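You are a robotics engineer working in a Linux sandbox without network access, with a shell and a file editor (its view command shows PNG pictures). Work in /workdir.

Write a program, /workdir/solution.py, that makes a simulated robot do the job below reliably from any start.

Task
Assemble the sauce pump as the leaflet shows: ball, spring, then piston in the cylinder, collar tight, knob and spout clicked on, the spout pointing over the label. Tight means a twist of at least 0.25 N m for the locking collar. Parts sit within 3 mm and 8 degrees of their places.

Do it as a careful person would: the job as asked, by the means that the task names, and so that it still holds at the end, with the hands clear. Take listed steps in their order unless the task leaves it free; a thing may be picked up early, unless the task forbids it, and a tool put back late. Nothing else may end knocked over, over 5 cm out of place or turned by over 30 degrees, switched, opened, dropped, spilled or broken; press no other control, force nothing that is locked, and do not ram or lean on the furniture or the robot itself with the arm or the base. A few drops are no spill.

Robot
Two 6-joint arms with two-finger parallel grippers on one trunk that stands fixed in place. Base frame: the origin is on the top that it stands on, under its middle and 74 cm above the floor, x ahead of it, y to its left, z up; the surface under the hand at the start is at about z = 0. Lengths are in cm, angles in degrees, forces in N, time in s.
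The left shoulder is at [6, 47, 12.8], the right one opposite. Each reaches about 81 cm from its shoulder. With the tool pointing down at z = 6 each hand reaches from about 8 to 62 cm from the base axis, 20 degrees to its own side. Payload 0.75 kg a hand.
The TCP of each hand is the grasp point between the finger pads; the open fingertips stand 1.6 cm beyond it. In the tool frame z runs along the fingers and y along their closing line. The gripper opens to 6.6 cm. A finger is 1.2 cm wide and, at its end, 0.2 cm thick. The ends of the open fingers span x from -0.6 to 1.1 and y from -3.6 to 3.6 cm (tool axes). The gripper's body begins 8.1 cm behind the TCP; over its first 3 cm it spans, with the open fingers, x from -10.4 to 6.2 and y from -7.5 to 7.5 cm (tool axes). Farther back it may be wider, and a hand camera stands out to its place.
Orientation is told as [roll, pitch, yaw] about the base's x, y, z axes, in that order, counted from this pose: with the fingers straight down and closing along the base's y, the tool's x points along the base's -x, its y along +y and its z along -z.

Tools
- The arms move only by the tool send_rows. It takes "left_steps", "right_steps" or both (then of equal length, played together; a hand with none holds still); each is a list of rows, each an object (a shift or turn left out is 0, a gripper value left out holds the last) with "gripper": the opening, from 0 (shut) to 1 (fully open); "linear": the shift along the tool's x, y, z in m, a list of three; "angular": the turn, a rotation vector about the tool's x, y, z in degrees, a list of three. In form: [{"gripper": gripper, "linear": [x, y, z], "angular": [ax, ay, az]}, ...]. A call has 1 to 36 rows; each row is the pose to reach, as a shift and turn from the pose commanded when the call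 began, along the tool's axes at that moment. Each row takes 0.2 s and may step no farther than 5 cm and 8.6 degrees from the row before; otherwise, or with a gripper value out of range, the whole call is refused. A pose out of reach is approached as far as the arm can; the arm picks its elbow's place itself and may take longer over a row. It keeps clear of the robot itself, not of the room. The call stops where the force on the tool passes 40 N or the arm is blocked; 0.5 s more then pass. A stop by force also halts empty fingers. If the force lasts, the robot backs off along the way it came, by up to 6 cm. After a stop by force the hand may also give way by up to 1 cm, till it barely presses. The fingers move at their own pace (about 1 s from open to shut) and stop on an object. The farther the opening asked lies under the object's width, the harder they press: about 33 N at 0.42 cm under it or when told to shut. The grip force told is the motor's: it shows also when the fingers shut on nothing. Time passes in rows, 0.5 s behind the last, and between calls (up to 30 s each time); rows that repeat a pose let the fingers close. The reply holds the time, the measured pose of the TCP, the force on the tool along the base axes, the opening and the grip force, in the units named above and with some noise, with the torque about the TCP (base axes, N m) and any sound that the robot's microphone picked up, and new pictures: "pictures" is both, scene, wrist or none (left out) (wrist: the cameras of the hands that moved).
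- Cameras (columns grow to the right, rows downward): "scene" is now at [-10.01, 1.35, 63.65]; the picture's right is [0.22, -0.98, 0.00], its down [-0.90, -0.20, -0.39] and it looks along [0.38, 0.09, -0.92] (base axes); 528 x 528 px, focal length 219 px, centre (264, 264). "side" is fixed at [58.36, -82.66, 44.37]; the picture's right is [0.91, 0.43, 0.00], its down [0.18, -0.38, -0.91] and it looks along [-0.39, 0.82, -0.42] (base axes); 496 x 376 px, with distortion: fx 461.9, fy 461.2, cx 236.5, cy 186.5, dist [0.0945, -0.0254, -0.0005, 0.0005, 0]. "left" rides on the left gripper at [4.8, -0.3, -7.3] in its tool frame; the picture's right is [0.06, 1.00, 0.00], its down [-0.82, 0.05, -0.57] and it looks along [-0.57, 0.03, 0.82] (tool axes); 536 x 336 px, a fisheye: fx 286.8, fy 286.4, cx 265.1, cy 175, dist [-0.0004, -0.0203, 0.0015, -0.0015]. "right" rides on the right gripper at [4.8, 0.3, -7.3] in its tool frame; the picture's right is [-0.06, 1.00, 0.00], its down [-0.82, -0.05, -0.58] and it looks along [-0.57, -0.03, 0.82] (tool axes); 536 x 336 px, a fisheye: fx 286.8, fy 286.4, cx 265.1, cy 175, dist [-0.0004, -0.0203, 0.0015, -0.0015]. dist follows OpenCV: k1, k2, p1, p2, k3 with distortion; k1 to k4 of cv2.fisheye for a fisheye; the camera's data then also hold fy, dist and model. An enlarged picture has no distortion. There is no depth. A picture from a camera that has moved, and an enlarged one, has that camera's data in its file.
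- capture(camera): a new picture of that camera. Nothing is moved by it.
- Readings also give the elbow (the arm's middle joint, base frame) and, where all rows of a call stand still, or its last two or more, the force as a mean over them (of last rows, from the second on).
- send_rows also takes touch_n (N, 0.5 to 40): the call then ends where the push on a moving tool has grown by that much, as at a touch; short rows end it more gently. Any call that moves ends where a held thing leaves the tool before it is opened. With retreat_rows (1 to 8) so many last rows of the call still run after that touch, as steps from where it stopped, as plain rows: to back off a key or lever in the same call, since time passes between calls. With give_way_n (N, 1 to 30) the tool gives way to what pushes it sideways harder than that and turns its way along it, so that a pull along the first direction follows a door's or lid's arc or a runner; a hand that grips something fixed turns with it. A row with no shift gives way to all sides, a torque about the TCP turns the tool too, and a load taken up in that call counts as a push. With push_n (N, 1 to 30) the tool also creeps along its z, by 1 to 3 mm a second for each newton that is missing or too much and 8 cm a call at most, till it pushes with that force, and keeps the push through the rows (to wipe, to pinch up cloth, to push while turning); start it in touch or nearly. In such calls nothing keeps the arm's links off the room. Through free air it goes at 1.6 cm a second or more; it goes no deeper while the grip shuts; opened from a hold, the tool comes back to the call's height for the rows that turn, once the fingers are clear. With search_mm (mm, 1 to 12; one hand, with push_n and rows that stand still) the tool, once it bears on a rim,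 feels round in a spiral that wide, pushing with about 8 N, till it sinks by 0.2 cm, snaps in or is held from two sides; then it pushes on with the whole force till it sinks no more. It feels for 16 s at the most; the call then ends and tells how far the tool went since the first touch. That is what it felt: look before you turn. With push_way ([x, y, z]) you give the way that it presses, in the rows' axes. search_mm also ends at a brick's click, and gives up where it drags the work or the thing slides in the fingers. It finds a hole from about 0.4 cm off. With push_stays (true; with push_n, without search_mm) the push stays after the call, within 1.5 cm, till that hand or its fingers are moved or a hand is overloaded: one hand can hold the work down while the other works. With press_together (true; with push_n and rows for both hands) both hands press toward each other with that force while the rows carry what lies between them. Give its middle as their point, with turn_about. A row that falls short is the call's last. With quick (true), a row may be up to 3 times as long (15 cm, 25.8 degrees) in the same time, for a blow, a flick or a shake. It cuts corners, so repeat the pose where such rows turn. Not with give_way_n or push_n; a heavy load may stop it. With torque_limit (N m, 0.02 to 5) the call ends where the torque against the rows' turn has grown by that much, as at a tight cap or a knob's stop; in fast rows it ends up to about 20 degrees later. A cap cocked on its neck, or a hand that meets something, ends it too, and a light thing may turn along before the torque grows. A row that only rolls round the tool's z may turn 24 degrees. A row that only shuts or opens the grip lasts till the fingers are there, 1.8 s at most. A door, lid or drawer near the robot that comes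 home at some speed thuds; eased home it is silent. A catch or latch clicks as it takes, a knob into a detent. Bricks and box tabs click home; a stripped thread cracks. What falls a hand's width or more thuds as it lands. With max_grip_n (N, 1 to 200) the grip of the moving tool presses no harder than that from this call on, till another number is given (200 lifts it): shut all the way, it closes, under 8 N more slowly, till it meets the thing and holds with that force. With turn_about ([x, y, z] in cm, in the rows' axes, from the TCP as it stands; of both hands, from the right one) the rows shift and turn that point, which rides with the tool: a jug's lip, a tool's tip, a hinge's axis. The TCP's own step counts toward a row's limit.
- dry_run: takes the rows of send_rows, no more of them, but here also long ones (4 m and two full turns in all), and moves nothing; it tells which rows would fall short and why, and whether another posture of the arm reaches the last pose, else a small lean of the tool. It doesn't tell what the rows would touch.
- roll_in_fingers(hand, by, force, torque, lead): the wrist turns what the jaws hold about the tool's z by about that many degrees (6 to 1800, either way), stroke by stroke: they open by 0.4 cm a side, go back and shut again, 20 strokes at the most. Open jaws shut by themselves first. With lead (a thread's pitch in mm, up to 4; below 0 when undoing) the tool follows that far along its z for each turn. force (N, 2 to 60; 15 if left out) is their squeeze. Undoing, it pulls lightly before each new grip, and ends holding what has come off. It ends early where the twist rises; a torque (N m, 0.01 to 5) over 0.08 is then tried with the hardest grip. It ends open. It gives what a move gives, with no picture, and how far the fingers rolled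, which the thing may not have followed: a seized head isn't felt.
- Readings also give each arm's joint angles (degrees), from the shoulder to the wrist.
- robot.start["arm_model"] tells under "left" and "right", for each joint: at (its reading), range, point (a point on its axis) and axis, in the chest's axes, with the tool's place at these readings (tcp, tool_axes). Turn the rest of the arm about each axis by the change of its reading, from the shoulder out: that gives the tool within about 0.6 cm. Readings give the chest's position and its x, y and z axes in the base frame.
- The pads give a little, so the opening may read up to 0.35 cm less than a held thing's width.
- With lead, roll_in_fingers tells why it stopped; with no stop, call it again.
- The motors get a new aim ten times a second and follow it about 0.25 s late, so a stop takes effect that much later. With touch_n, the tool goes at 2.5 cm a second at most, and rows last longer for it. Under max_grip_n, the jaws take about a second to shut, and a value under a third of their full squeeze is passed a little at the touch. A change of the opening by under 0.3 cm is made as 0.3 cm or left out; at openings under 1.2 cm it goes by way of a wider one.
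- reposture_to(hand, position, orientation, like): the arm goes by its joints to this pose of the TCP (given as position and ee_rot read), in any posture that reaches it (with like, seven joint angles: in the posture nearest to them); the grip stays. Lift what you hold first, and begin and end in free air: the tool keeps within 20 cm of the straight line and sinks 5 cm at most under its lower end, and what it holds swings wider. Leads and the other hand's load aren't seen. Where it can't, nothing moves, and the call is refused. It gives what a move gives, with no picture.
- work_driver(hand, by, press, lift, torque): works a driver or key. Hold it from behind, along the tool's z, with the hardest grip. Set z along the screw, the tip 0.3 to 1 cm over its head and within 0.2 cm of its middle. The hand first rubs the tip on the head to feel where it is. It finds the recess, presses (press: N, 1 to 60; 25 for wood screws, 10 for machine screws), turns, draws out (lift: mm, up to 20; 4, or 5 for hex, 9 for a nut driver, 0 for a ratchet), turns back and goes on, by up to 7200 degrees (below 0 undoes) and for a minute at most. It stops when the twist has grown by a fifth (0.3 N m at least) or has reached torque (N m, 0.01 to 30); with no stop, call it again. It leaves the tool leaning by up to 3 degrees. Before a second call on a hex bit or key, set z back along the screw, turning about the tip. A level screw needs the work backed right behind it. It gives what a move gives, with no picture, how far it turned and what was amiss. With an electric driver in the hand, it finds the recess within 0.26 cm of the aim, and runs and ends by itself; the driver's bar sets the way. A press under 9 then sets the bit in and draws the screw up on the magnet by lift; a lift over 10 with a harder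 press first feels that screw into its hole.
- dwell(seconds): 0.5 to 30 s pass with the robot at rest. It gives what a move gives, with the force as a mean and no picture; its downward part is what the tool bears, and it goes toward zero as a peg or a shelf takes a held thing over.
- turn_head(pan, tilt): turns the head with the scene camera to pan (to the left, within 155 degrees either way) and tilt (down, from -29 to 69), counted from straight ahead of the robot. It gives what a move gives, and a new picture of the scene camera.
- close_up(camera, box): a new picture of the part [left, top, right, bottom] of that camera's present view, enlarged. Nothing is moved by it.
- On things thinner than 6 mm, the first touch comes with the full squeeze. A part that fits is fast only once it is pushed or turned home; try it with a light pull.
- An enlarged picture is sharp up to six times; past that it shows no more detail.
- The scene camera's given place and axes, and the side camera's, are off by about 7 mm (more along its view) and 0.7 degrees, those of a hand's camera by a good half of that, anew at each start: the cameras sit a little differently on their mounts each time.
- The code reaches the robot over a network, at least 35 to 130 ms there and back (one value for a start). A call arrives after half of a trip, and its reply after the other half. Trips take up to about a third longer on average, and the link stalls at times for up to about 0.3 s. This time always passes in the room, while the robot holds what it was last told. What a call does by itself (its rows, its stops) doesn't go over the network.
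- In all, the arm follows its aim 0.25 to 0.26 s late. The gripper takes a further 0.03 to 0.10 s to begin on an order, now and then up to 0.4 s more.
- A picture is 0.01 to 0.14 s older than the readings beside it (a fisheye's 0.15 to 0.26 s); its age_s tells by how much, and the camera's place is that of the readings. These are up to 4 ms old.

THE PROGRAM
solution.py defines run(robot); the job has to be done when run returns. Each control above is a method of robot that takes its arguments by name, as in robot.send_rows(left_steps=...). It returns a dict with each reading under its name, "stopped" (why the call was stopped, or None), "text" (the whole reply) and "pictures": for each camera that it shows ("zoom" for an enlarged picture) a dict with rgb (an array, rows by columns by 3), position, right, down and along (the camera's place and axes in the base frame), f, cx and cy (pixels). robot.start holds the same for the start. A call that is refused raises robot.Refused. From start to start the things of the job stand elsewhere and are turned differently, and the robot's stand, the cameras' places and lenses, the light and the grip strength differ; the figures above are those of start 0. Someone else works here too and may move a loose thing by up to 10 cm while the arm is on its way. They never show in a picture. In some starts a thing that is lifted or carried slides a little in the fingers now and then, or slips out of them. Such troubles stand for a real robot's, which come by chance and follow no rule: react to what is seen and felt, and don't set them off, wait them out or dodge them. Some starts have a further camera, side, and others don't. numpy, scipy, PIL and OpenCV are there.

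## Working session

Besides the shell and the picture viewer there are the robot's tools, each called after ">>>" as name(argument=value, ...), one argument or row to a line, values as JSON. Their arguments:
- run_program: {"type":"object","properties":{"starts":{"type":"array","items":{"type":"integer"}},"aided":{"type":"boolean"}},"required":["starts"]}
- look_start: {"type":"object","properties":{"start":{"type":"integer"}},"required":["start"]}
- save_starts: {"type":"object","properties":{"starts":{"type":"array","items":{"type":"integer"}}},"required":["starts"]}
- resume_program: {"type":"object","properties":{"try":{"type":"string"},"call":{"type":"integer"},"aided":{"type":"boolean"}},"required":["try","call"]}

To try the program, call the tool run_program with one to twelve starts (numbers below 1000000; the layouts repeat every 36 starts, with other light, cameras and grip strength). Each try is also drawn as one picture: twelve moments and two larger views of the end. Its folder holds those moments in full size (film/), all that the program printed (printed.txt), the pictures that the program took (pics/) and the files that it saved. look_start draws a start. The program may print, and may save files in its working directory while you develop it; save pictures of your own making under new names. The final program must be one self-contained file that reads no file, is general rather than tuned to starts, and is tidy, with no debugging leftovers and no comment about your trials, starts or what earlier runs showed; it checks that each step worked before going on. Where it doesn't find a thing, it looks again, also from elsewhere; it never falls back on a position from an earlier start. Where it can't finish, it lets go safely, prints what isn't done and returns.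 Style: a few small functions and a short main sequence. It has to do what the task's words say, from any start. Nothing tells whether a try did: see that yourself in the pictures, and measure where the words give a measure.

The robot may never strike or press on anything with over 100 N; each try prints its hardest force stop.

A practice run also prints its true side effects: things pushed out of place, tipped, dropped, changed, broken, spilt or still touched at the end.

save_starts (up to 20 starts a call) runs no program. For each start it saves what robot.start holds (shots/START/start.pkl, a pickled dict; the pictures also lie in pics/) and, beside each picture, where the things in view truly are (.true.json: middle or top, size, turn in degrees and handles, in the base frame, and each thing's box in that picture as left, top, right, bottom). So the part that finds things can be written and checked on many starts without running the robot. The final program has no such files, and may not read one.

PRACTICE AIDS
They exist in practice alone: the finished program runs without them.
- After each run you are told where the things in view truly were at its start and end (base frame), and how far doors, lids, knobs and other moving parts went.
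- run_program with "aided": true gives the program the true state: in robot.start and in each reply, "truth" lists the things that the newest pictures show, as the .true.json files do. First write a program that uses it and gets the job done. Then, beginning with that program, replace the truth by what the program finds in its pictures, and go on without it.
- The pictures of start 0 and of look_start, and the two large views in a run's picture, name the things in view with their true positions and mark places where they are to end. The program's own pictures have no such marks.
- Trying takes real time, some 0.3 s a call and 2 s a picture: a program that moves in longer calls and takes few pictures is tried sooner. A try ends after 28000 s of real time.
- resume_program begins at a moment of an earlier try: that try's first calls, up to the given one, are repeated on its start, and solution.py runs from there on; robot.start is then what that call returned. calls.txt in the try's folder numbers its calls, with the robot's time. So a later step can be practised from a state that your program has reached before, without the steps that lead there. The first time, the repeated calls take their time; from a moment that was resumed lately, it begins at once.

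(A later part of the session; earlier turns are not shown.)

View /workdir/v.png

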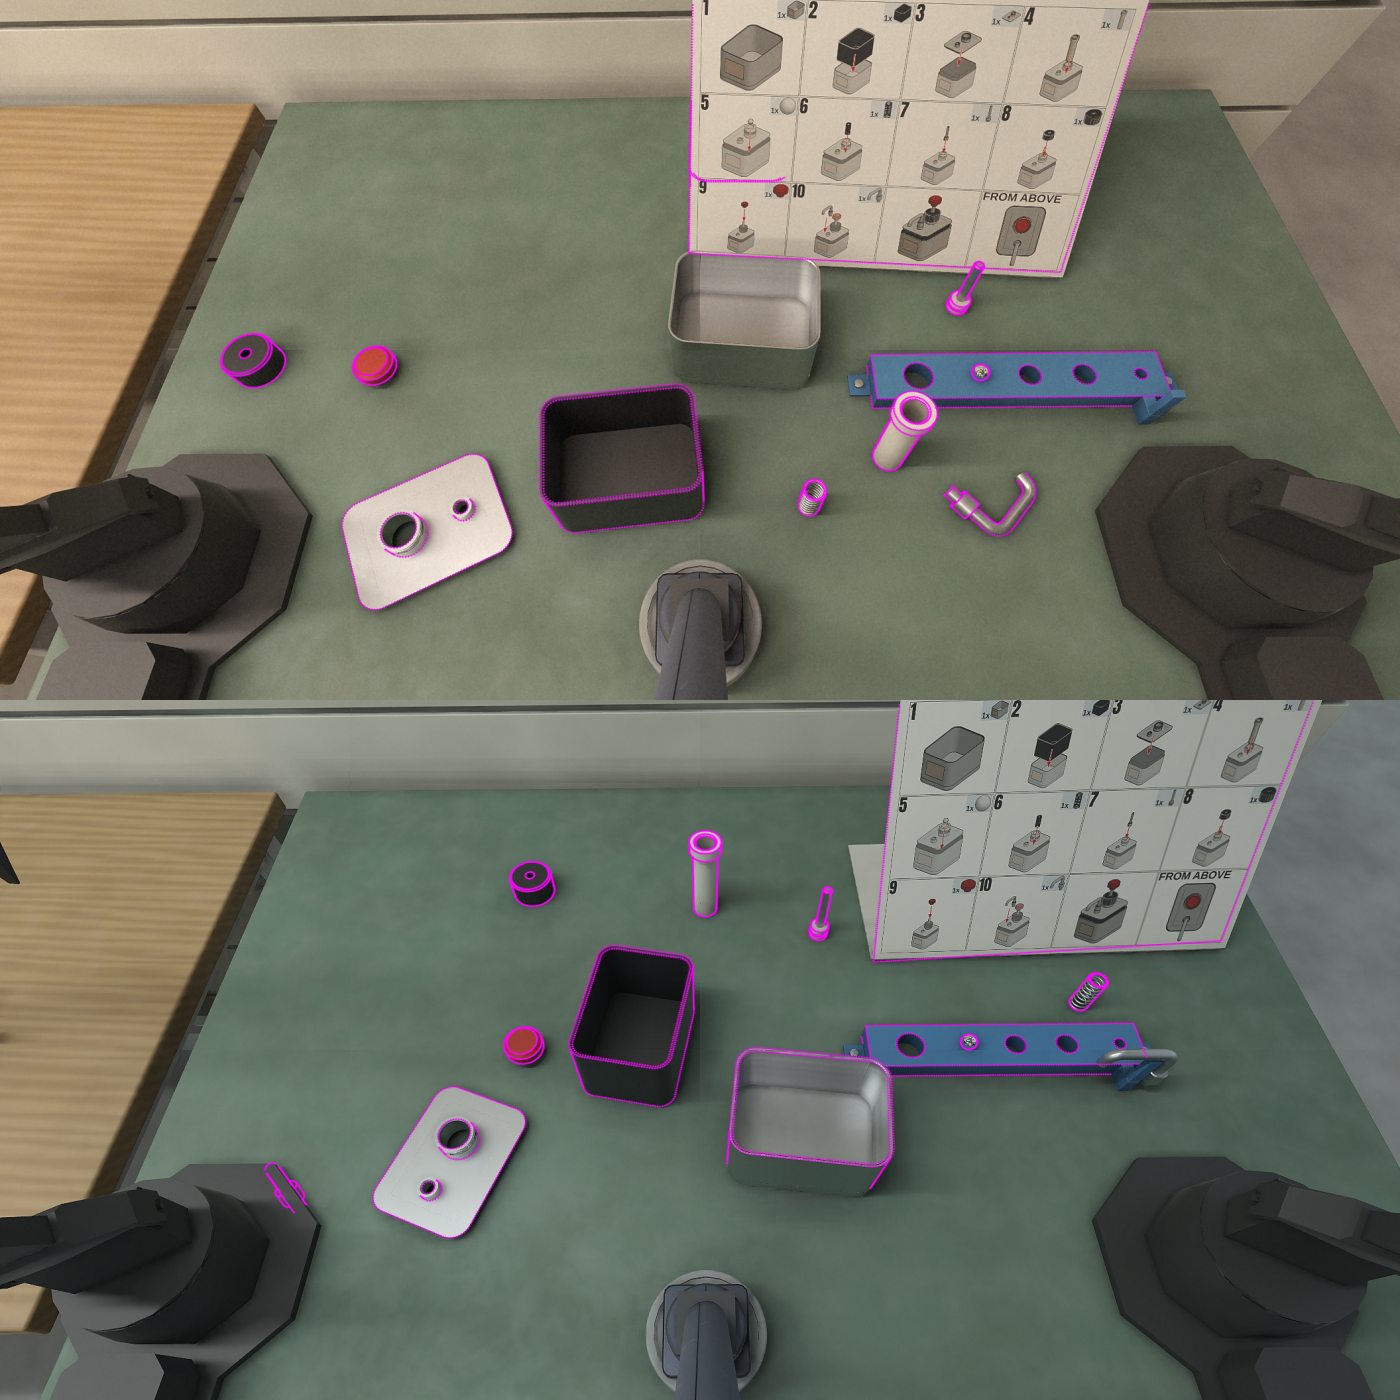

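```bash
cd /workdir && wc -l src/*.py && cat src/35_find.py src/45_survey.py
```

```text
    90 src/00_head.py
   177 src/10_shapes.py
    61 src/15_models.py
   248 src/20_fit.py
   253 src/30_arm.py
   149 src/35_find.py
   217 src/40_look.py
   134 src/45_survey.py
   221 src/50_plan.py
   458 src/60_steps.py
  2008 total

# ---------------------------------------------------------------- finding things anywhere on the table

TABLE = np.array([[-5.0, -62.0], [68.0, 62.0]])
ON_TABLE = spread([0.25, 0.25, 0.04], [0.2, 0.2, 1.5])
LARGE = ("leaflet", "rack", "jar", "lid", "stand")
ROUND = ("knob", "collar", "cylinder", "spring", "piston", "ball")
SMALL = (*ROUND, "spout")
SURE, LIKELY = 0.33, 0.15

# thing: its colour, and the tilts at which it may rest
LOOKS = {
    "leaflet": ("white", (0,)), "rack": ("blue", (0,)), "jar": ("dark", (0,)), "lid": ("pale", (0,)), "stand": ("pale", (0,)),
    "knob": ("red", (0, 180, 53)), "collar": ("dark", (0, 180, 90)), "cylinder": ("pale", (0, 88)), "piston": ("pale", (0, 95)),
    "spring": ("pale", (0, 90)), "ball": ("pale", (0,)), "spout": ("pale", (-97, 97)),
}


def thing(name, T=np.eye(4), doubt=ON_TABLE):
    return Body(name, MODELS[name], T, doubt, step=0.25 if name in LARGE else 0.15)


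def resting(hull, R):
    """The pose in which a thing, turned by R, rests on the table with its middle over the origin."""
    P = hull @ R.T
    return frame(-(P.min(0) + P.max(0) * [1, 1, 0]) / [2, 2, 1], R)


def table_grid(step):
    return np.array([(x, y, 0) for x in np.arange(*TABLE[:, 0], step) for y in np.arange(*TABLE[:, 1], step)])


def sample(image, uv):
    cells = np.rint(uv).astype(int)
    return image[np.clip(cells[..., 1], 0, image.shape[0] - 1), np.clip(cells[..., 0], 0, image.shape[1] - 1)]


class Finder:
    """Seeks things in one view, by their colour against the green mat and by their edges."""

    def __init__(self, view, known):
        self.view, self.known, self.maps = view, [], {}
        log = np.log(cv2.GaussianBlur(view.rgb.astype(np.float32), (0, 0), 1.2) + 8)
        uv = view.project(table_grid(2))
        mat = sample(log, uv[view.within(uv)])
        log -= np.median(mat[np.argsort(mat @ [0.5, -1, 0.5])[:len(mat) // 2 + 1]], 0)
        light, warm = log.mean(2), log[..., 0] - log[..., 2]
        red, blue = np.clip((warm - 0.45) / 0.2, 0, 1), np.clip((-warm - 0.3) / 0.2, 0, 1)
        grey = np.clip((log @ np.float32([0.5, -1, 0.5]) - 0.04) / 0.05, 0, 1) * (1 - red) * (1 - blue)
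        pale, dark = grey * np.clip(light / 0.2 + 2, 0, 1), grey * np.clip(-light / 0.15, 0, 1)
        green = cv2.erode((grey + red + blue < 0.1).astype(np.uint8), np.ones((11, 11), np.uint8))
        outlines = [c for c in cv2.findContours(green, cv2.RETR_EXTERNAL, cv2.CHAIN_APPROX_SIMPLE)[0] if cv2.contourArea(c) > 0.01 * green.size]
        on_mat = cv2.fillConvexPoly(0 * green, cv2.convexHull(np.vstack(outlines)), 1) if outlines else green
        self.paints = {"white": pale, "red": red * on_mat, "blue": blue * on_mat, "dark": dark * on_mat, "pale": pale * on_mat}
        for body in known:
            self.explain(body)

    def explain(self, body):
        """Takes a known body's colour out of the search."""
        self.known.append(body)
        mask = np.zeros(self.view.size[::-1], np.uint8)
        for solid in body.solids:
            for P in np.array_split(solid.skin(), 12 if isinstance(solid, Tube) else 1):
                uv = self.view.project(apply(body.T, P))
                cv2.fillConvexPoly(mask, cv2.convexHull(np.clip(uv, -5000, 5000).astype(np.int32)), 1)
        mask = cv2.dilate(mask, np.ones(2 * [21 if body.name == "leaflet" else 7], np.uint8)) > 0
        for paint in ("dark",) if body.name in ("jar", "foot", "arm", "hand") else ("blue",) if body.name == "rack" else ("pale", "dark", "red"):
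            self.paints[paint][mask] *= 0.3
        if body.name == "rack":
            self.explain(Body("screws", MODELS["screws"], body.T))

    def pixels(self, p):
        """Pixels per cm of a shift along x and y at the point p."""
        return (self.view.project(p + np.eye(3)[:2]) - self.view.project(p)).T

    def guesses(self, body, turns, cell, height):
        """The body's likeliest poses with one of the turns, best first."""
        view, paint = self.view, self.paints[LOOKS[body.name][0]]
        hull, inner = body.hull(), np.vstack([solid.inside() for solid in body.solids])
        sites = table_grid(14 * cell)
        sites = sites[view.within(view.project(sites), -20)]
        if not len(sites):
            return []
        shrink = max(1, round(cell * np.linalg.norm(self.pixels(sites.mean(0)), axis=0).max()))
        if shrink not in self.maps:
            self.maps[shrink] = edge_maps(view, shrink)
        paint = cv2.resize(paint, self.maps[shrink][0].shape[::-1], interpolation=cv2.INTER_AREA)
        near = cv2.dilate(paint, np.ones((17, 17), np.uint8))
        poses = np.array([raised(resting(hull, R), height) for R in turns])
        colour = np.array([sample(near, view.project(sites[:, None] + apply(T, inner)) / shrink).mean(1) for T in poses])
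        found = []
        for k in np.argsort(-colour.ravel())[:min(np.sum(colour > 0.6 * colour.max()), 400 + 2 * len(turns))]:
            body.T = frame(sites[k % len(sites)]) @ poses[k // len(sites)]
            _, uv, normal = view.trace(body, step=max(2 * cell, 0.3))
            if len(uv) > 6:
                scores = shift_scores(self.maps[shrink], shrink, uv, normal, 10)
                scores *= shift_scores([paint] * 8, shrink, view.project(apply(body.T, inner)), inner[:, :2], 10)
                shift = np.linalg.solve(self.pixels(body.middle), shrink * (np.array(np.unravel_index(scores.argmax(), scores.shape))[::-1] - 10))
                found.append((scores.max(), frame([*shift, 0]) @ body.T))
        best = []
        for _, T in sorted(found, key=lambda pair: -pair[0]):
            if len(best) < 8 + len(turns) // 100 and all(np.abs(apply(T, hull) - apply(other, hull)).max() > 3 * cell for other in best):
                best.append(T)
        return best

    def rate(self, name, T, doubt, reach=0.6):
        """The thing, fitted from the pose T on, with a `score` for how well it then suits the picture."""
        body = thing(name, T, doubt)
        others = [other for other in self.known if other.gap(body.middle[None])[0] < 25]
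        if all(other.gap(apply(T, body.hull())).min() > -1.5 for other in others):
            fit([self.view], [body], others, reach)
            inner = apply(body.T, np.vstack([solid.inside() for solid in body.solids]))
            uv = self.view.project(inner[in_sight(inner, self.view.eye, others)])
            colour = sample(self.paints[LOOKS[name][0]], uv[self.view.within(uv)])
            body.score = body.match * colour.sum() / max(len(colour), 0.7 * len(inner))
        return body

    def find(self, name, tilt, height=0):
        """The thing, as it best suits the picture when it rests at that tilt; a tilt of None stands for any pose."""
        body = thing(name)
        cell = max(np.linalg.norm(np.ptp(body.corners(), axis=0)) / 40, 0.17)
        yaws = range(-150, -29, 6) if name == "leaflet" else (0,) if name in ROUND and tilt in (0, 180) else range(0, 360, 6)
        if tilt is None:
            turns, cell, doubt = Rotation.random(600 if name in ROUND else 3000, random_state=0).as_matrix(), 1.5 * cell, spread(0.5, 10)
        else:
            turns, doubt = [turn(z=yaw) @ turn(y=tilt) for yaw in yaws], spread([3 * cell, 3 * cell, 0.04], [0.3, 0.3, 3])
        rated = [self.rate(name, T, doubt, max(2 * cell, 0.6)) for T in self.guesses(body, turns, cell, height)]
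        return max([body, *rated], key=lambda candidate: candidate.score)


def carve(finders, body):
    """The pose, somewhere near the body's own, in which its colour covers it best in all the finders' views."""
    cell, low, rng = 0.25, body.middle * [1, 1, 0] - [11, 11, 0.5], np.random.default_rng(0)
    cells = low + cell * np.moveaxis(np.indices((88, 88, 48)), 0, -1)
    outside = np.zeros(cells.shape[:3])
    for finder in finders:
        view, mask = finder.view, (finder.paints[LOOKS[body.name][0]] > 0.6).astype(np.uint8)
        apart = cv2.distanceTransform(1 - cv2.morphologyEx(mask, cv2.MORPH_OPEN, np.ones((3, 3), np.uint8)), cv2.DIST_L2, 3)
        uv = view.project(cells)
        outside += np.where(view.within(uv), np.minimum(sample(apart, uv) * np.linalg.norm(cells - view.eye, axis=-1) / view.picture["f"], 1), 0.5)
    middle, outside = apply(inv(body.T), body.middle), np.pad(outside, 1, constant_values=len(finders))
    P, R = body.hull()[::3] - middle, Rotation.random(20000, random_state=0)
    p = rng.choice(cells.reshape(-1, 3)[np.argsort(outside[1:-1, 1:-1, 1:-1].ravel())[:600]], len(R)) - R.apply(rng.choice(P, len(R)))
    for scale in np.geomspace(1, 0.05, 25):
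        i = np.clip(np.rint((P @ R.inv().as_matrix() + p[:, None] - low) / cell).astype(int) + 1, 0, np.array(outside.shape) - 1)
        best = np.argsort(outside[i[..., 0], i[..., 1], i[..., 2]].mean(1))[:300].repeat(12)
        jolt = rng.normal(0, scale, (len(best), 6)) * (np.arange(len(best)) % 12 > 0)[:, None]
        R, p = Rotation.from_rotvec(0.2 * jolt[:, :3]) * R[best], p[best] + 0.5 * jolt[:, 3:]
    return frame(p[0], R[0].as_matrix()) @ frame(-middle)

# ---------------------------------------------------------------- surveying the table


def overview(bench):
    """The head camera's view of the table, put together from enlarged parts, and the robot's own parts in it."""
    bench.rest()
    if bench.head is None:
        picture = bench.robot.turn_head(pan=0, tilt=60)["pictures"]["scene"]
        bench.head = Body("head", [], camera_pose(picture))
        bench.scene = View(picture, bench.head, np.eye(4))
    tiles = [[bench.robot.close_up(camera="scene", box=[int(bench.scene.size[0] // 4 * k) for k in (c, r, c + 1, r + 1)])["pictures"]["zoom"]
              for c in range(4)] for r in (1, 2)]
    picture = dict(tiles[0][0], rgb=np.vstack([np.hstack([tile["rgb"] for tile in row]) for row in tiles]))
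    return Finder(View(picture, bench.head, np.eye(4)), bench.fixtures + [arm.bulk() for arm in bench.arms])


def leans(body):
    """Whether the loose thing was found in a pose in which it does not rest on the bare table."""
    return body.parent is None and body.spread[3, 3] > 1


def touches(body, others, within):
    return min(other.gap(apply(body.T, body.hull())).min() for other in others) < within


def locate(bench, finder, name, thorough):
    """The thing as the finder sees it: where it was last, else anywhere."""
    known = bench.things.get(name)
    last = known.T if known else bench["rack"].T @ frame(DIMPLE) if name == "ball" and "rack" in bench.things else None
    best = thing(name) if last is None else finder.rate(name, last, known.spread if known and leans(known) else spread([0.4, 0.4, 0.04], [0.3, 0.3, 2]))
    if best.score > 0.8 * SURE:
        return best
    for tilt in (*LOOKS[name][1], None) if thorough and name in SMALL else LOOKS[name][1]:
        if best.score < SURE + 0.15 * (name == "spout"):
            found = finder.find(name, tilt, known.p[2] if known and known.parent else 0)
            odds = 1 if tilt is not None else 1.2 if touches(found, finder.known, 1.5) else 1.8
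            best = found if found.score > odds * best.score else best
    return best


def settle(bench, found):
    """Takes over where a thing was found.  A part of the pump takes the whole pump along."""
    known = bench.things.setdefault(found.name, found)
    if known in bench.pump():
        shift = offset(known.T, found.T)
        yaw = wrap(yaw_of(found.T) - yaw_of(known.T), 360 if known.name == "lid" else 180)
        if found.score > SURE and np.hypot(*shift[:2]) < 12 and (np.hypot(*shift[:2]) > 1 or abs(yaw) > 4):
            bench["stand"].T = nudged(bench["stand"].T, [*shift[:2], 0, 0, 0, yaw])
    else:
        known.T, known.spread, known.score = found.T, found.spread if leans(found) else ON_TABLE, found.score


def survey(bench):
    """Finds the pump and all loose things with the head camera.  What is not seen is taken to be where it was."""
    first, finder = bench.head is None, overview(bench)
    top = bench.fitted[:3][-1]
    wanted = {top, *LOOKS.keys() - [body.name for body in bench.pump()]} - {arm.load.name for arm in bench.arms if arm.load}
    for names, least in ((LARGE, SURE), (LARGE, LIKELY), (ROUND, SURE), (SMALL[::-1], LIKELY)):
        if first and names is ROUND and bench.things:
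            finder = level_head(bench, finder)
        for name in filter(wanted.__contains__, names):
            found = locate(bench, finder, name, least == LIKELY)
            if found.score > least:
                wanted.remove(name)
                settle(bench, found)
                for body in bench.pump() if name == top else [bench[name]]:
                    finder.explain(body)


def level_head(bench, finder):
    """Corrects the head camera's pose, so that the things found so far stand flat on the table."""
    things, bench.head.spread = list(bench.things.values()), spread(0.9, 0.7)
    for body in things:
        body.spread = spread([1, 1, 0.04], [0.2, 0.2, 2])
    fit([finder.view], things)
    for body in things:
        body.spread = ON_TABLE
    bench.head.spread = None
    return Finder(finder.view, finder.known)


def seek(bench, name):
    """Looks for a thing with the hands' cameras: behind what hides the table from the head, then all over it."""
    behind = [body.p * [1, 1, 0] + 10 * unit((body.p - bench.head.p) * [1, 1, 0]) for body in bench.around() if body.name in ("stand", "jar")]
    for site in behind + [np.array([x, y, 0.0]) for y in (-40, -15, 15, 40) for x in (18, 45)]:
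        arm = approach(bench, [arm for arm in bench.arms if not arm.load], site, slanted(0, 15, 30), 30)
        if arm:
            view = arm.view(site + 20 * AXES)
            found = locate(bench, Finder(view, [*bench.around(), arm.hand]), name, False)
            if found.score > SURE:
                return settle(bench, found)
    raise Trouble(f"the {name} is not to be found")


def look_all_round(bench, part):
    """Finds the pose of a thing that may lean or hang on another, by pictures from above and from four sides.  Returns whether it is there."""
    finders, others, fits = [], bench.around(part), []
    for sides in (slanted(0, 15), *[slanted(35, 45, azimuths=range(a - 30, a + 31, 15)) for a in range(0, 360, 90)]):
        arm = approach(bench, bench.arms, part.middle, sides)
        if arm:
            view = arm.view(part.middle + 11 * AXES)
            view.mount = Body("hand", arm.hand.solids, arm.hand.T, arm.doubt())
            finders.append(Finder(view, [*others, view.mount]))
    if len(finders) < 2:
        return True
    views, mounts = [finder.view for finder in finders], [finder.view.mount.T for finder in finders]
    carved, middle = carve(finders, part), frame(apply(inv(part.T), part.middle))
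    for T in (part.T, carved, carved @ middle @ about(0, 180) @ inv(middle), *[finders[0].find(part.name, tilt).T for tilt in LOOKS[part.name][1]]):
        body = thing(part.name, T)
        for view, mount in zip(views, mounts):
            view.mount.T = mount
        for tilt in (10, 6, 4):
            body.spread = spread(0.3, tilt)
            fit(views, [body], others)
        fits.append(body)
    best = max(fits, key=lambda body: body.match * min(2 * body.seen / max(other.seen + 1 for other in fits), 1) + 0.05 * (body is fits[0]))
    lowest = apply(best.T, part.hull())[:, 2].min()
    part.T, part.spread = raised(best.T, -lowest * (lowest < 0.5)), spread(0.3, 3)
    return best.match > 0.8 * FOUND.get(part.name, 0.35)


def examine(bench, name):
    """The thing.  If it is missing it is sought, and if it may not lie flat it is looked at closely."""
    if name not in bench.things:
        survey(bench)
    if name not in bench.things:
        seek(bench, name)
    part = bench[name]
    doubtful = bench.failures or touches(part, bench.around(part), 0.5) if name == "spout" else name in GUESSES and bench.failures > 1
    if (leans(part) or doubtful and part.parent is None) and not look_all_round(bench, part):
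        del bench.things[name]
        seek(bench, name)
    return bench[name]
```

```bash
cd /workdir && cat src/40_look.py && cat sv2.py
```

```text
# ---------------------------------------------------------------- looking with the hands

SIGHT = unit([-0.34, 0, 0.94])
FOUND = {"lid": 0.5, "knob": 0.5, "cylinder": 0.45, "collar": 0.45, "piston": 0.42, "spring": 0.27, "ball": 0.2}

# Thin, shiny or ringed parts are easily taken for other edges, so they are fitted from several guesses.
GUESSES = {"cylinder": 2, "collar": 2, "knob": 2, "piston": 4, "spring": 4, "spout": 14}


class Bench:
    """The robot, and what it knows of the things before it."""

    def __init__(self, robot):
        self.robot, self.arms, self.things = robot, [Arm(robot, name) for name in ("left", "right")], {}
        self.head, self.scene = None, None
        self.fixtures = [Body("post", [drum(6, 3), Tube([(0, 0, 0), (-12, 0, 45)], 3.5)], np.eye(4))]
        plate = Block([turn(z=a) @ [10.8, y, z] for a in range(0, 360, 90) for y in (-4.5, 4.5) for z in (0, 1.2)])
        self.fixtures += [Body("foot", [plate, drum(7.5, 15), box((-20, 0), (-6, 6), (0, 10))], frame(arm.shoulder * [1, 1, 0])) for arm in self.arms]
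        self.fitted, self.failures, self.tried = ["stand"], 0, []

    def __getitem__(self, name):
        if name not in self.things:
            raise Trouble(f"the {name} is not to be found")
        return self.things[name]

    def wariness(self, T):
        """The cost of the hand's poses T for being like those that have been tried in vain in this step."""
        return sum(7 * ((np.linalg.norm(T[:, :3, 3] - P[:3, 3], axis=1) < 5) & (np.sum(T[:, :3, :3] * P[:3, :3], (1, 2)) > 2.7)) for P in self.tried)

    def partner(self, arm):
        return self.arms[arm is self.arms[0]]

    def around(self, *but):
        """All that stands in the way."""
        loads = [arm.load for arm in self.arms]
        return [body for body in (*self.things.values(), *self.fixtures) if body not in but and body not in loads]

    def pump(self):
        """The stand, and the parts that have been put into it."""
        return [body for body in self.things.values() if lineage(body)[-1].name == "stand"]

    def near(self, arm, bodies):
        """What may hide the bodies from the arm's camera."""
        P = np.vstack([body.corners() for body in bodies])
        return [arm.hand] + [body for body in (*self.things.values(), self.partner(arm).hand) if body.gap(P).min() < 10]

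    def park(self, arm):
        rest = np.array([25.0 * arm.side, -10, 95, 0, 95, arm.q[5]])
        if np.abs(arm.q - rest).max() > 5:
            arm.travel(arm.true(np.r_[rest[:5], np.clip(rest[5], -90, 90)]), self.around() + [self.partner(arm).bulk()], 3)

    def rest(self):
        for arm in self.arms:
            self.park(arm)

    def travel(self, arm, T, within=0.8):
        other = self.partner(arm)
        if other.side * other.q[0] < 15 and not other.load:
            self.park(other)
        arm.travel(T, self.around() + [other.bulk()] + [other.load] * bool(other.load), within)


def lineage(body):
    return [] if body is None else [body] + lineage(body.parent)


def fit_from(guess, views, groups, others, before):
    """Fits the groups to the views, from the poses `before`.  Each guess gives the small parts another start."""
    bodies, free, rng = sum(groups, []), list(before), np.random.default_rng(guess)
    for node in free:
        node.local = before[node]
    jolted = [group[0] for group in groups if guess > 1 and group[0].name in SMALL]
    jolt = np.hstack([1.5 * (node in jolted) * np.linalg.cholesky(node.spread) @ rng.standard_normal(6) for node in free])
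    nudge_all(free, jolt)
    for view, group in itertools.product(views, groups):
        if group[-1].name in LARGE or view is views[0] and guess % 2 == 0:
            slide(view, group, bodies + others)
    return fit(views, bodies, others, moved=jolt)


def look(bench, arm, *groups, margin=1.0, with_head=False):
    """Fits the hand and the groups of bodies to a new picture.  Nothing changes unless each group's first body is found."""
    bodies = sum(groups, [])
    others, wide = bench.near(arm, bodies), arm.wide()
    P = np.vstack([wide.trace(group[0], others)[0] for group in groups])
    if not len(P):
        return None
    views = [arm.view(np.vstack([P + margin * way for way in AXES]))]
    if with_head:
        picture = enlarged(bench.robot, "scene", bench.scene, np.vstack([body.corners() for body in bodies]))
        views.append(View(picture, Body("head", [], bench.head.T, spread([0.2, 0.2, 0.6], 0.1, bench.head.T[:3, :3])), np.eye(4)))
        others.append(arm.bulk())
    arm.hand.spread = arm.doubt()
    before, matches = {node: node.local for node in free_nodes(views, bodies)}, []
    for guess in range(max(GUESSES.get(group[0].name, 0) for group in groups)):
        fit_from(guess, views, groups, others, before)
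        matches.append(sum(group[0].match for group in groups))
    cover = fit_from(int(np.argmax(matches or [0])), views, groups, others, before)
    if all(group[0].match > FOUND.get(group[0].name, 0.35) and group[0].seen > 12 for group in groups):
        arm.learn(cover[:6, :6])
        return views[0]
    for node in before:
        node.local = before[node]
    return None


def look_at_fingers(arm):
    """Finds how the camera sits on the hand."""
    pictures, fits = (arm.lens, arm.robot.capture(camera=arm.name)["pictures"][arm.name]), []
    hand = Body("hand", finger_edges(arm.width), np.eye(4), step=0.15)
    for picture, depth in itertools.product(pictures, np.arange(-1.2, 1.3, 0.4)):
        lens = Body("lens", [], frame(depth * SIGHT), spread(0.4, 0.02))
        slide(View(picture, lens, arm.mount), [hand])
        fit([View(picture, lens, arm.mount) for picture in pictures], [hand])
        fits.append((hand.match, lens.p))
    arm.lens_shift = max(fits, key=lambda pair: pair[0])[1]


def postures(azimuths, tilts, leans=(0,)):
    """Turns of a hand that points down: about the vertical, about its closing line, and sideways."""
    a, t, s = np.array(list(itertools.product(azimuths, tilts, leans)), float).T
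    return about(2, a) @ frame(R=TOOL_DOWN) @ about(1, t) @ about(0, s)


def slanted(*slants, azimuths=range(0, 360, 30)):
    """Directions at these angles from the vertical."""
    return np.array([turn(z=a) @ turn(y=s) @ UP for s in slants for a in (azimuths if s else (0,))])


def cheapest(cost, extra, bound=np.inf):
    """The index with the least `cost + extra(indices)` under `bound`, and that sum; `extra` is only asked where it matters."""
    order, best = np.argsort(cost), (None, bound)
    for k in range(0, len(order), 40):
        some = order[k:k + 40]
        if not cost[some[0]] < best[1]:
            break
        total = cost[some] + extra(some)
        best = min(best, (some[total.argmin()], total.min()), key=lambda pair: pair[1])
    return best


def viewpoint(bench, arm, target, sides, distance):
    """The cost of seeing the point `target` with the hand's camera from one of the sides, and the hand's pose for it."""
    sides = np.array([side for side in sides if len(in_sight(target[None] + 9 * side, target + distance * side, bench.around()))]).reshape(-1, 3)
    turns = postures(range(0, 360, 15), range(-70, 41, 10), (-30, -15, 0, 15, 30))
    askew = 1 + turns[:, :3, :3] @ SIGHT @ sides.T
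    i, j = np.nonzero(askew < 0.05)
    T = turns[i] @ frame(-arm.mount[:3, 3])
    T[:, :3, 3] += target + distance * sides[j]
    cost = arm.strain(T) + 60 * askew[i, j] + np.abs(arm.aim(T) - arm.q) @ [2, 2, 2, 1, 1, 1] / 100
    k, cost = cheapest(cost, lambda some: np.where(arm.room(T[some], bench.around(), loaded=True) > 3, 0, np.inf))
    return cost, None if k is None else T[k]


def approach(bench, arms, target, sides, distance=25):
    """Takes the camera of one of the arms to where it sees the point `target`.  Returns that arm, or None."""
    (_, T), arm = min([(viewpoint(bench, arm, target, sides, distance), arm) for arm in arms], key=lambda pair: pair[0][0])
    if T is not None:
        bench.travel(arm, T)
        return arm
    return None


def lookout(bench, arm, T, hosts, ring):
    """A pose near T from which the camera, looking past the held part, best tells where the points `ring` of the hosts are."""
    shifts = np.array(list(itertools.product(*2 * [(-12, -8, -4.5, -2, 0, 2, 4.5, 8, 12)], (0, 3, 7))), float)
    poses = np.array([frame(shift) @ T for shift in shifts])
    fine = np.isfinite(arm.strain(poses)) & (arm.room(poses, bench.around(), loaded=True) > 1.2)
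    cost = np.where(fine, 0.006 * np.linalg.norm(shifts, axis=1), np.inf)
    here, others, wide = arm.hand.T, bench.near(arm, hosts) + [arm.load], arm.wide()
    arm.hand.spread = spread(0.4, 1.0)
    free = free_nodes([wide], hosts)

    def doubt(k):
        arm.hand.T = poses[k]
        information = np.linalg.inv(arm.hand.spread)
        for host in hosts:
            uv, _, scale, J, _ = motion(wide, host, others, free, 0.5)
            J = (J[:, :6] / scale)[wide.within(uv, 12)]
            information = information + J.T @ J / 0.25 ** 2
        moves = np.array([np.r_[way, np.radians(np.cross(p - arm.hand.p, way))] for p in ring for way in np.diag([1, 1, 0.4])])
        return np.sqrt(np.sum(moves @ np.linalg.inv(information) * moves) / len(ring))

    k = cheapest(cost, lambda some: np.array([doubt(k) if fine[k] else 0 for k in some]))[0]
    arm.hand.T = here
    return T if k is None else poses[k]


def get_bearings(bench, arm):
    """Teaches the arm where it truly is, by looks at the large things."""
    marks = [bench[name] for name in ("lid", "jar", "stand", "rack") if name in bench.things]
    count = 0
    for mark in sorted(marks, key=lambda mark: np.linalg.norm(mark.p - arm.shoulder)):
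        if count < 3 and approach(bench, [arm], mark.middle, slanted(0, 20, 40 if count == 0 else 0)):
            count += bool(look(bench, arm, [mark], margin=3))
    if not count:
        raise Trouble(f"the {arm.name} hand's camera recognises nothing")


def find_label(bench):
    """Turns the stand's frame so that its label lies toward -y."""
    stand, matches = bench["stand"], {}
    for yaw in (0, 180):
        label = Body("label", MODELS["label"], frame(R=turn(z=yaw)), spread(0.05, 0.5), stand, 0.15)
        sides = slanted(40, 55, azimuths=yaw_of(label.T) - 90 + np.arange(-45, 46, 15))
        arm = approach(bench, bench.arms, label.middle, sides, 26)
        view = arm and look(bench, arm, [stand], margin=2)
        if view:
            fit([view], [label], bench.near(arm, [label]), 0.3)
            matches[yaw] = label.match if label.seen > 60 else 0.42
            if label.match > 0.6 and label.seen > 60:
                break
    if all(abs(match - 0.42) < 0.05 for match in matches.values()):
        raise Trouble("the label is not to be seen")
    if matches.get(180, 0.42) > matches.get(0, 0.42):
        stand.T = stand.T @ about(2, 180)
# replay the first survey of runs:  sv2.py run...
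from fake import *
class Replay:
    Refused=RuntimeError
    def __init__(s,run):
        s.start=pickle.load(open(f'/workdir/shots/{int(run.split("start")[1])%36}/start.pkl','rb')); fs=sorted(glob.glob(f'runs/{run}/pics/*.png'))
        k=next(i for i,f in enumerate(fs) if 'scene' in f and not os.path.basename(f).startswith('000')); s.scene=loadpic(fs[k]); s.tiles=[loadpic(f) for f in fs[k+1:k+9]]; s.k=0
    def turn_head(s,**k): return dict(pictures=dict(scene=s.scene))
    def close_up(s,**k): s.k+=1; return dict(pictures=dict(zoom=s.tiles[(s.k-1)%8]))
def bench_of(run):
    b=Bench(Replay(run)); b.rest=lambda: None
    for a in b.arms: a.place(a.chain(np.array([25.0*a.side,-10,95,0,95,0]))[2])
    return b
def centre(b): return apply(b.T,(0,-2.9,3.25) if b.name=='spout' else (0,0,HALF.get(b.name,0)))
def report(b,run):
    T=truths(int(run.split('start')[1])); E={n:(centre(x)-T[n]['centre'])[:2] for n,x in b.things.items() if n in T and n!='leaflet'}; med=np.median(list(E.values()),0); o=''
    for n in LOOKS:
        if n not in b.things: o+=f'{n}:NONE '; continue
        e=np.linalg.norm(E[n]-med) if n in E else 0
        o+=f'{n[:3]}{b[n].score:.2f}'+'*'*bool(leans(b[n]))+(f'(E{e:.1f})' if e>1.5 else '')+' '
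    return o
def one(run):
    b=bench_of(run); t0=time.process_time(); survey(b); print(run,f'{time.process_time()-t0:.0f}s',report(b,run),flush=True)
    v=overview(b).view; return overlay(v,list(b.things.values()),scale=1)
if __name__=='__main__':
    from multiprocessing import Pool
    ims=Pool(2).map(one,sys.argv[1:],1)
    if len(ims)<3: tile(ims,1,1400)
```

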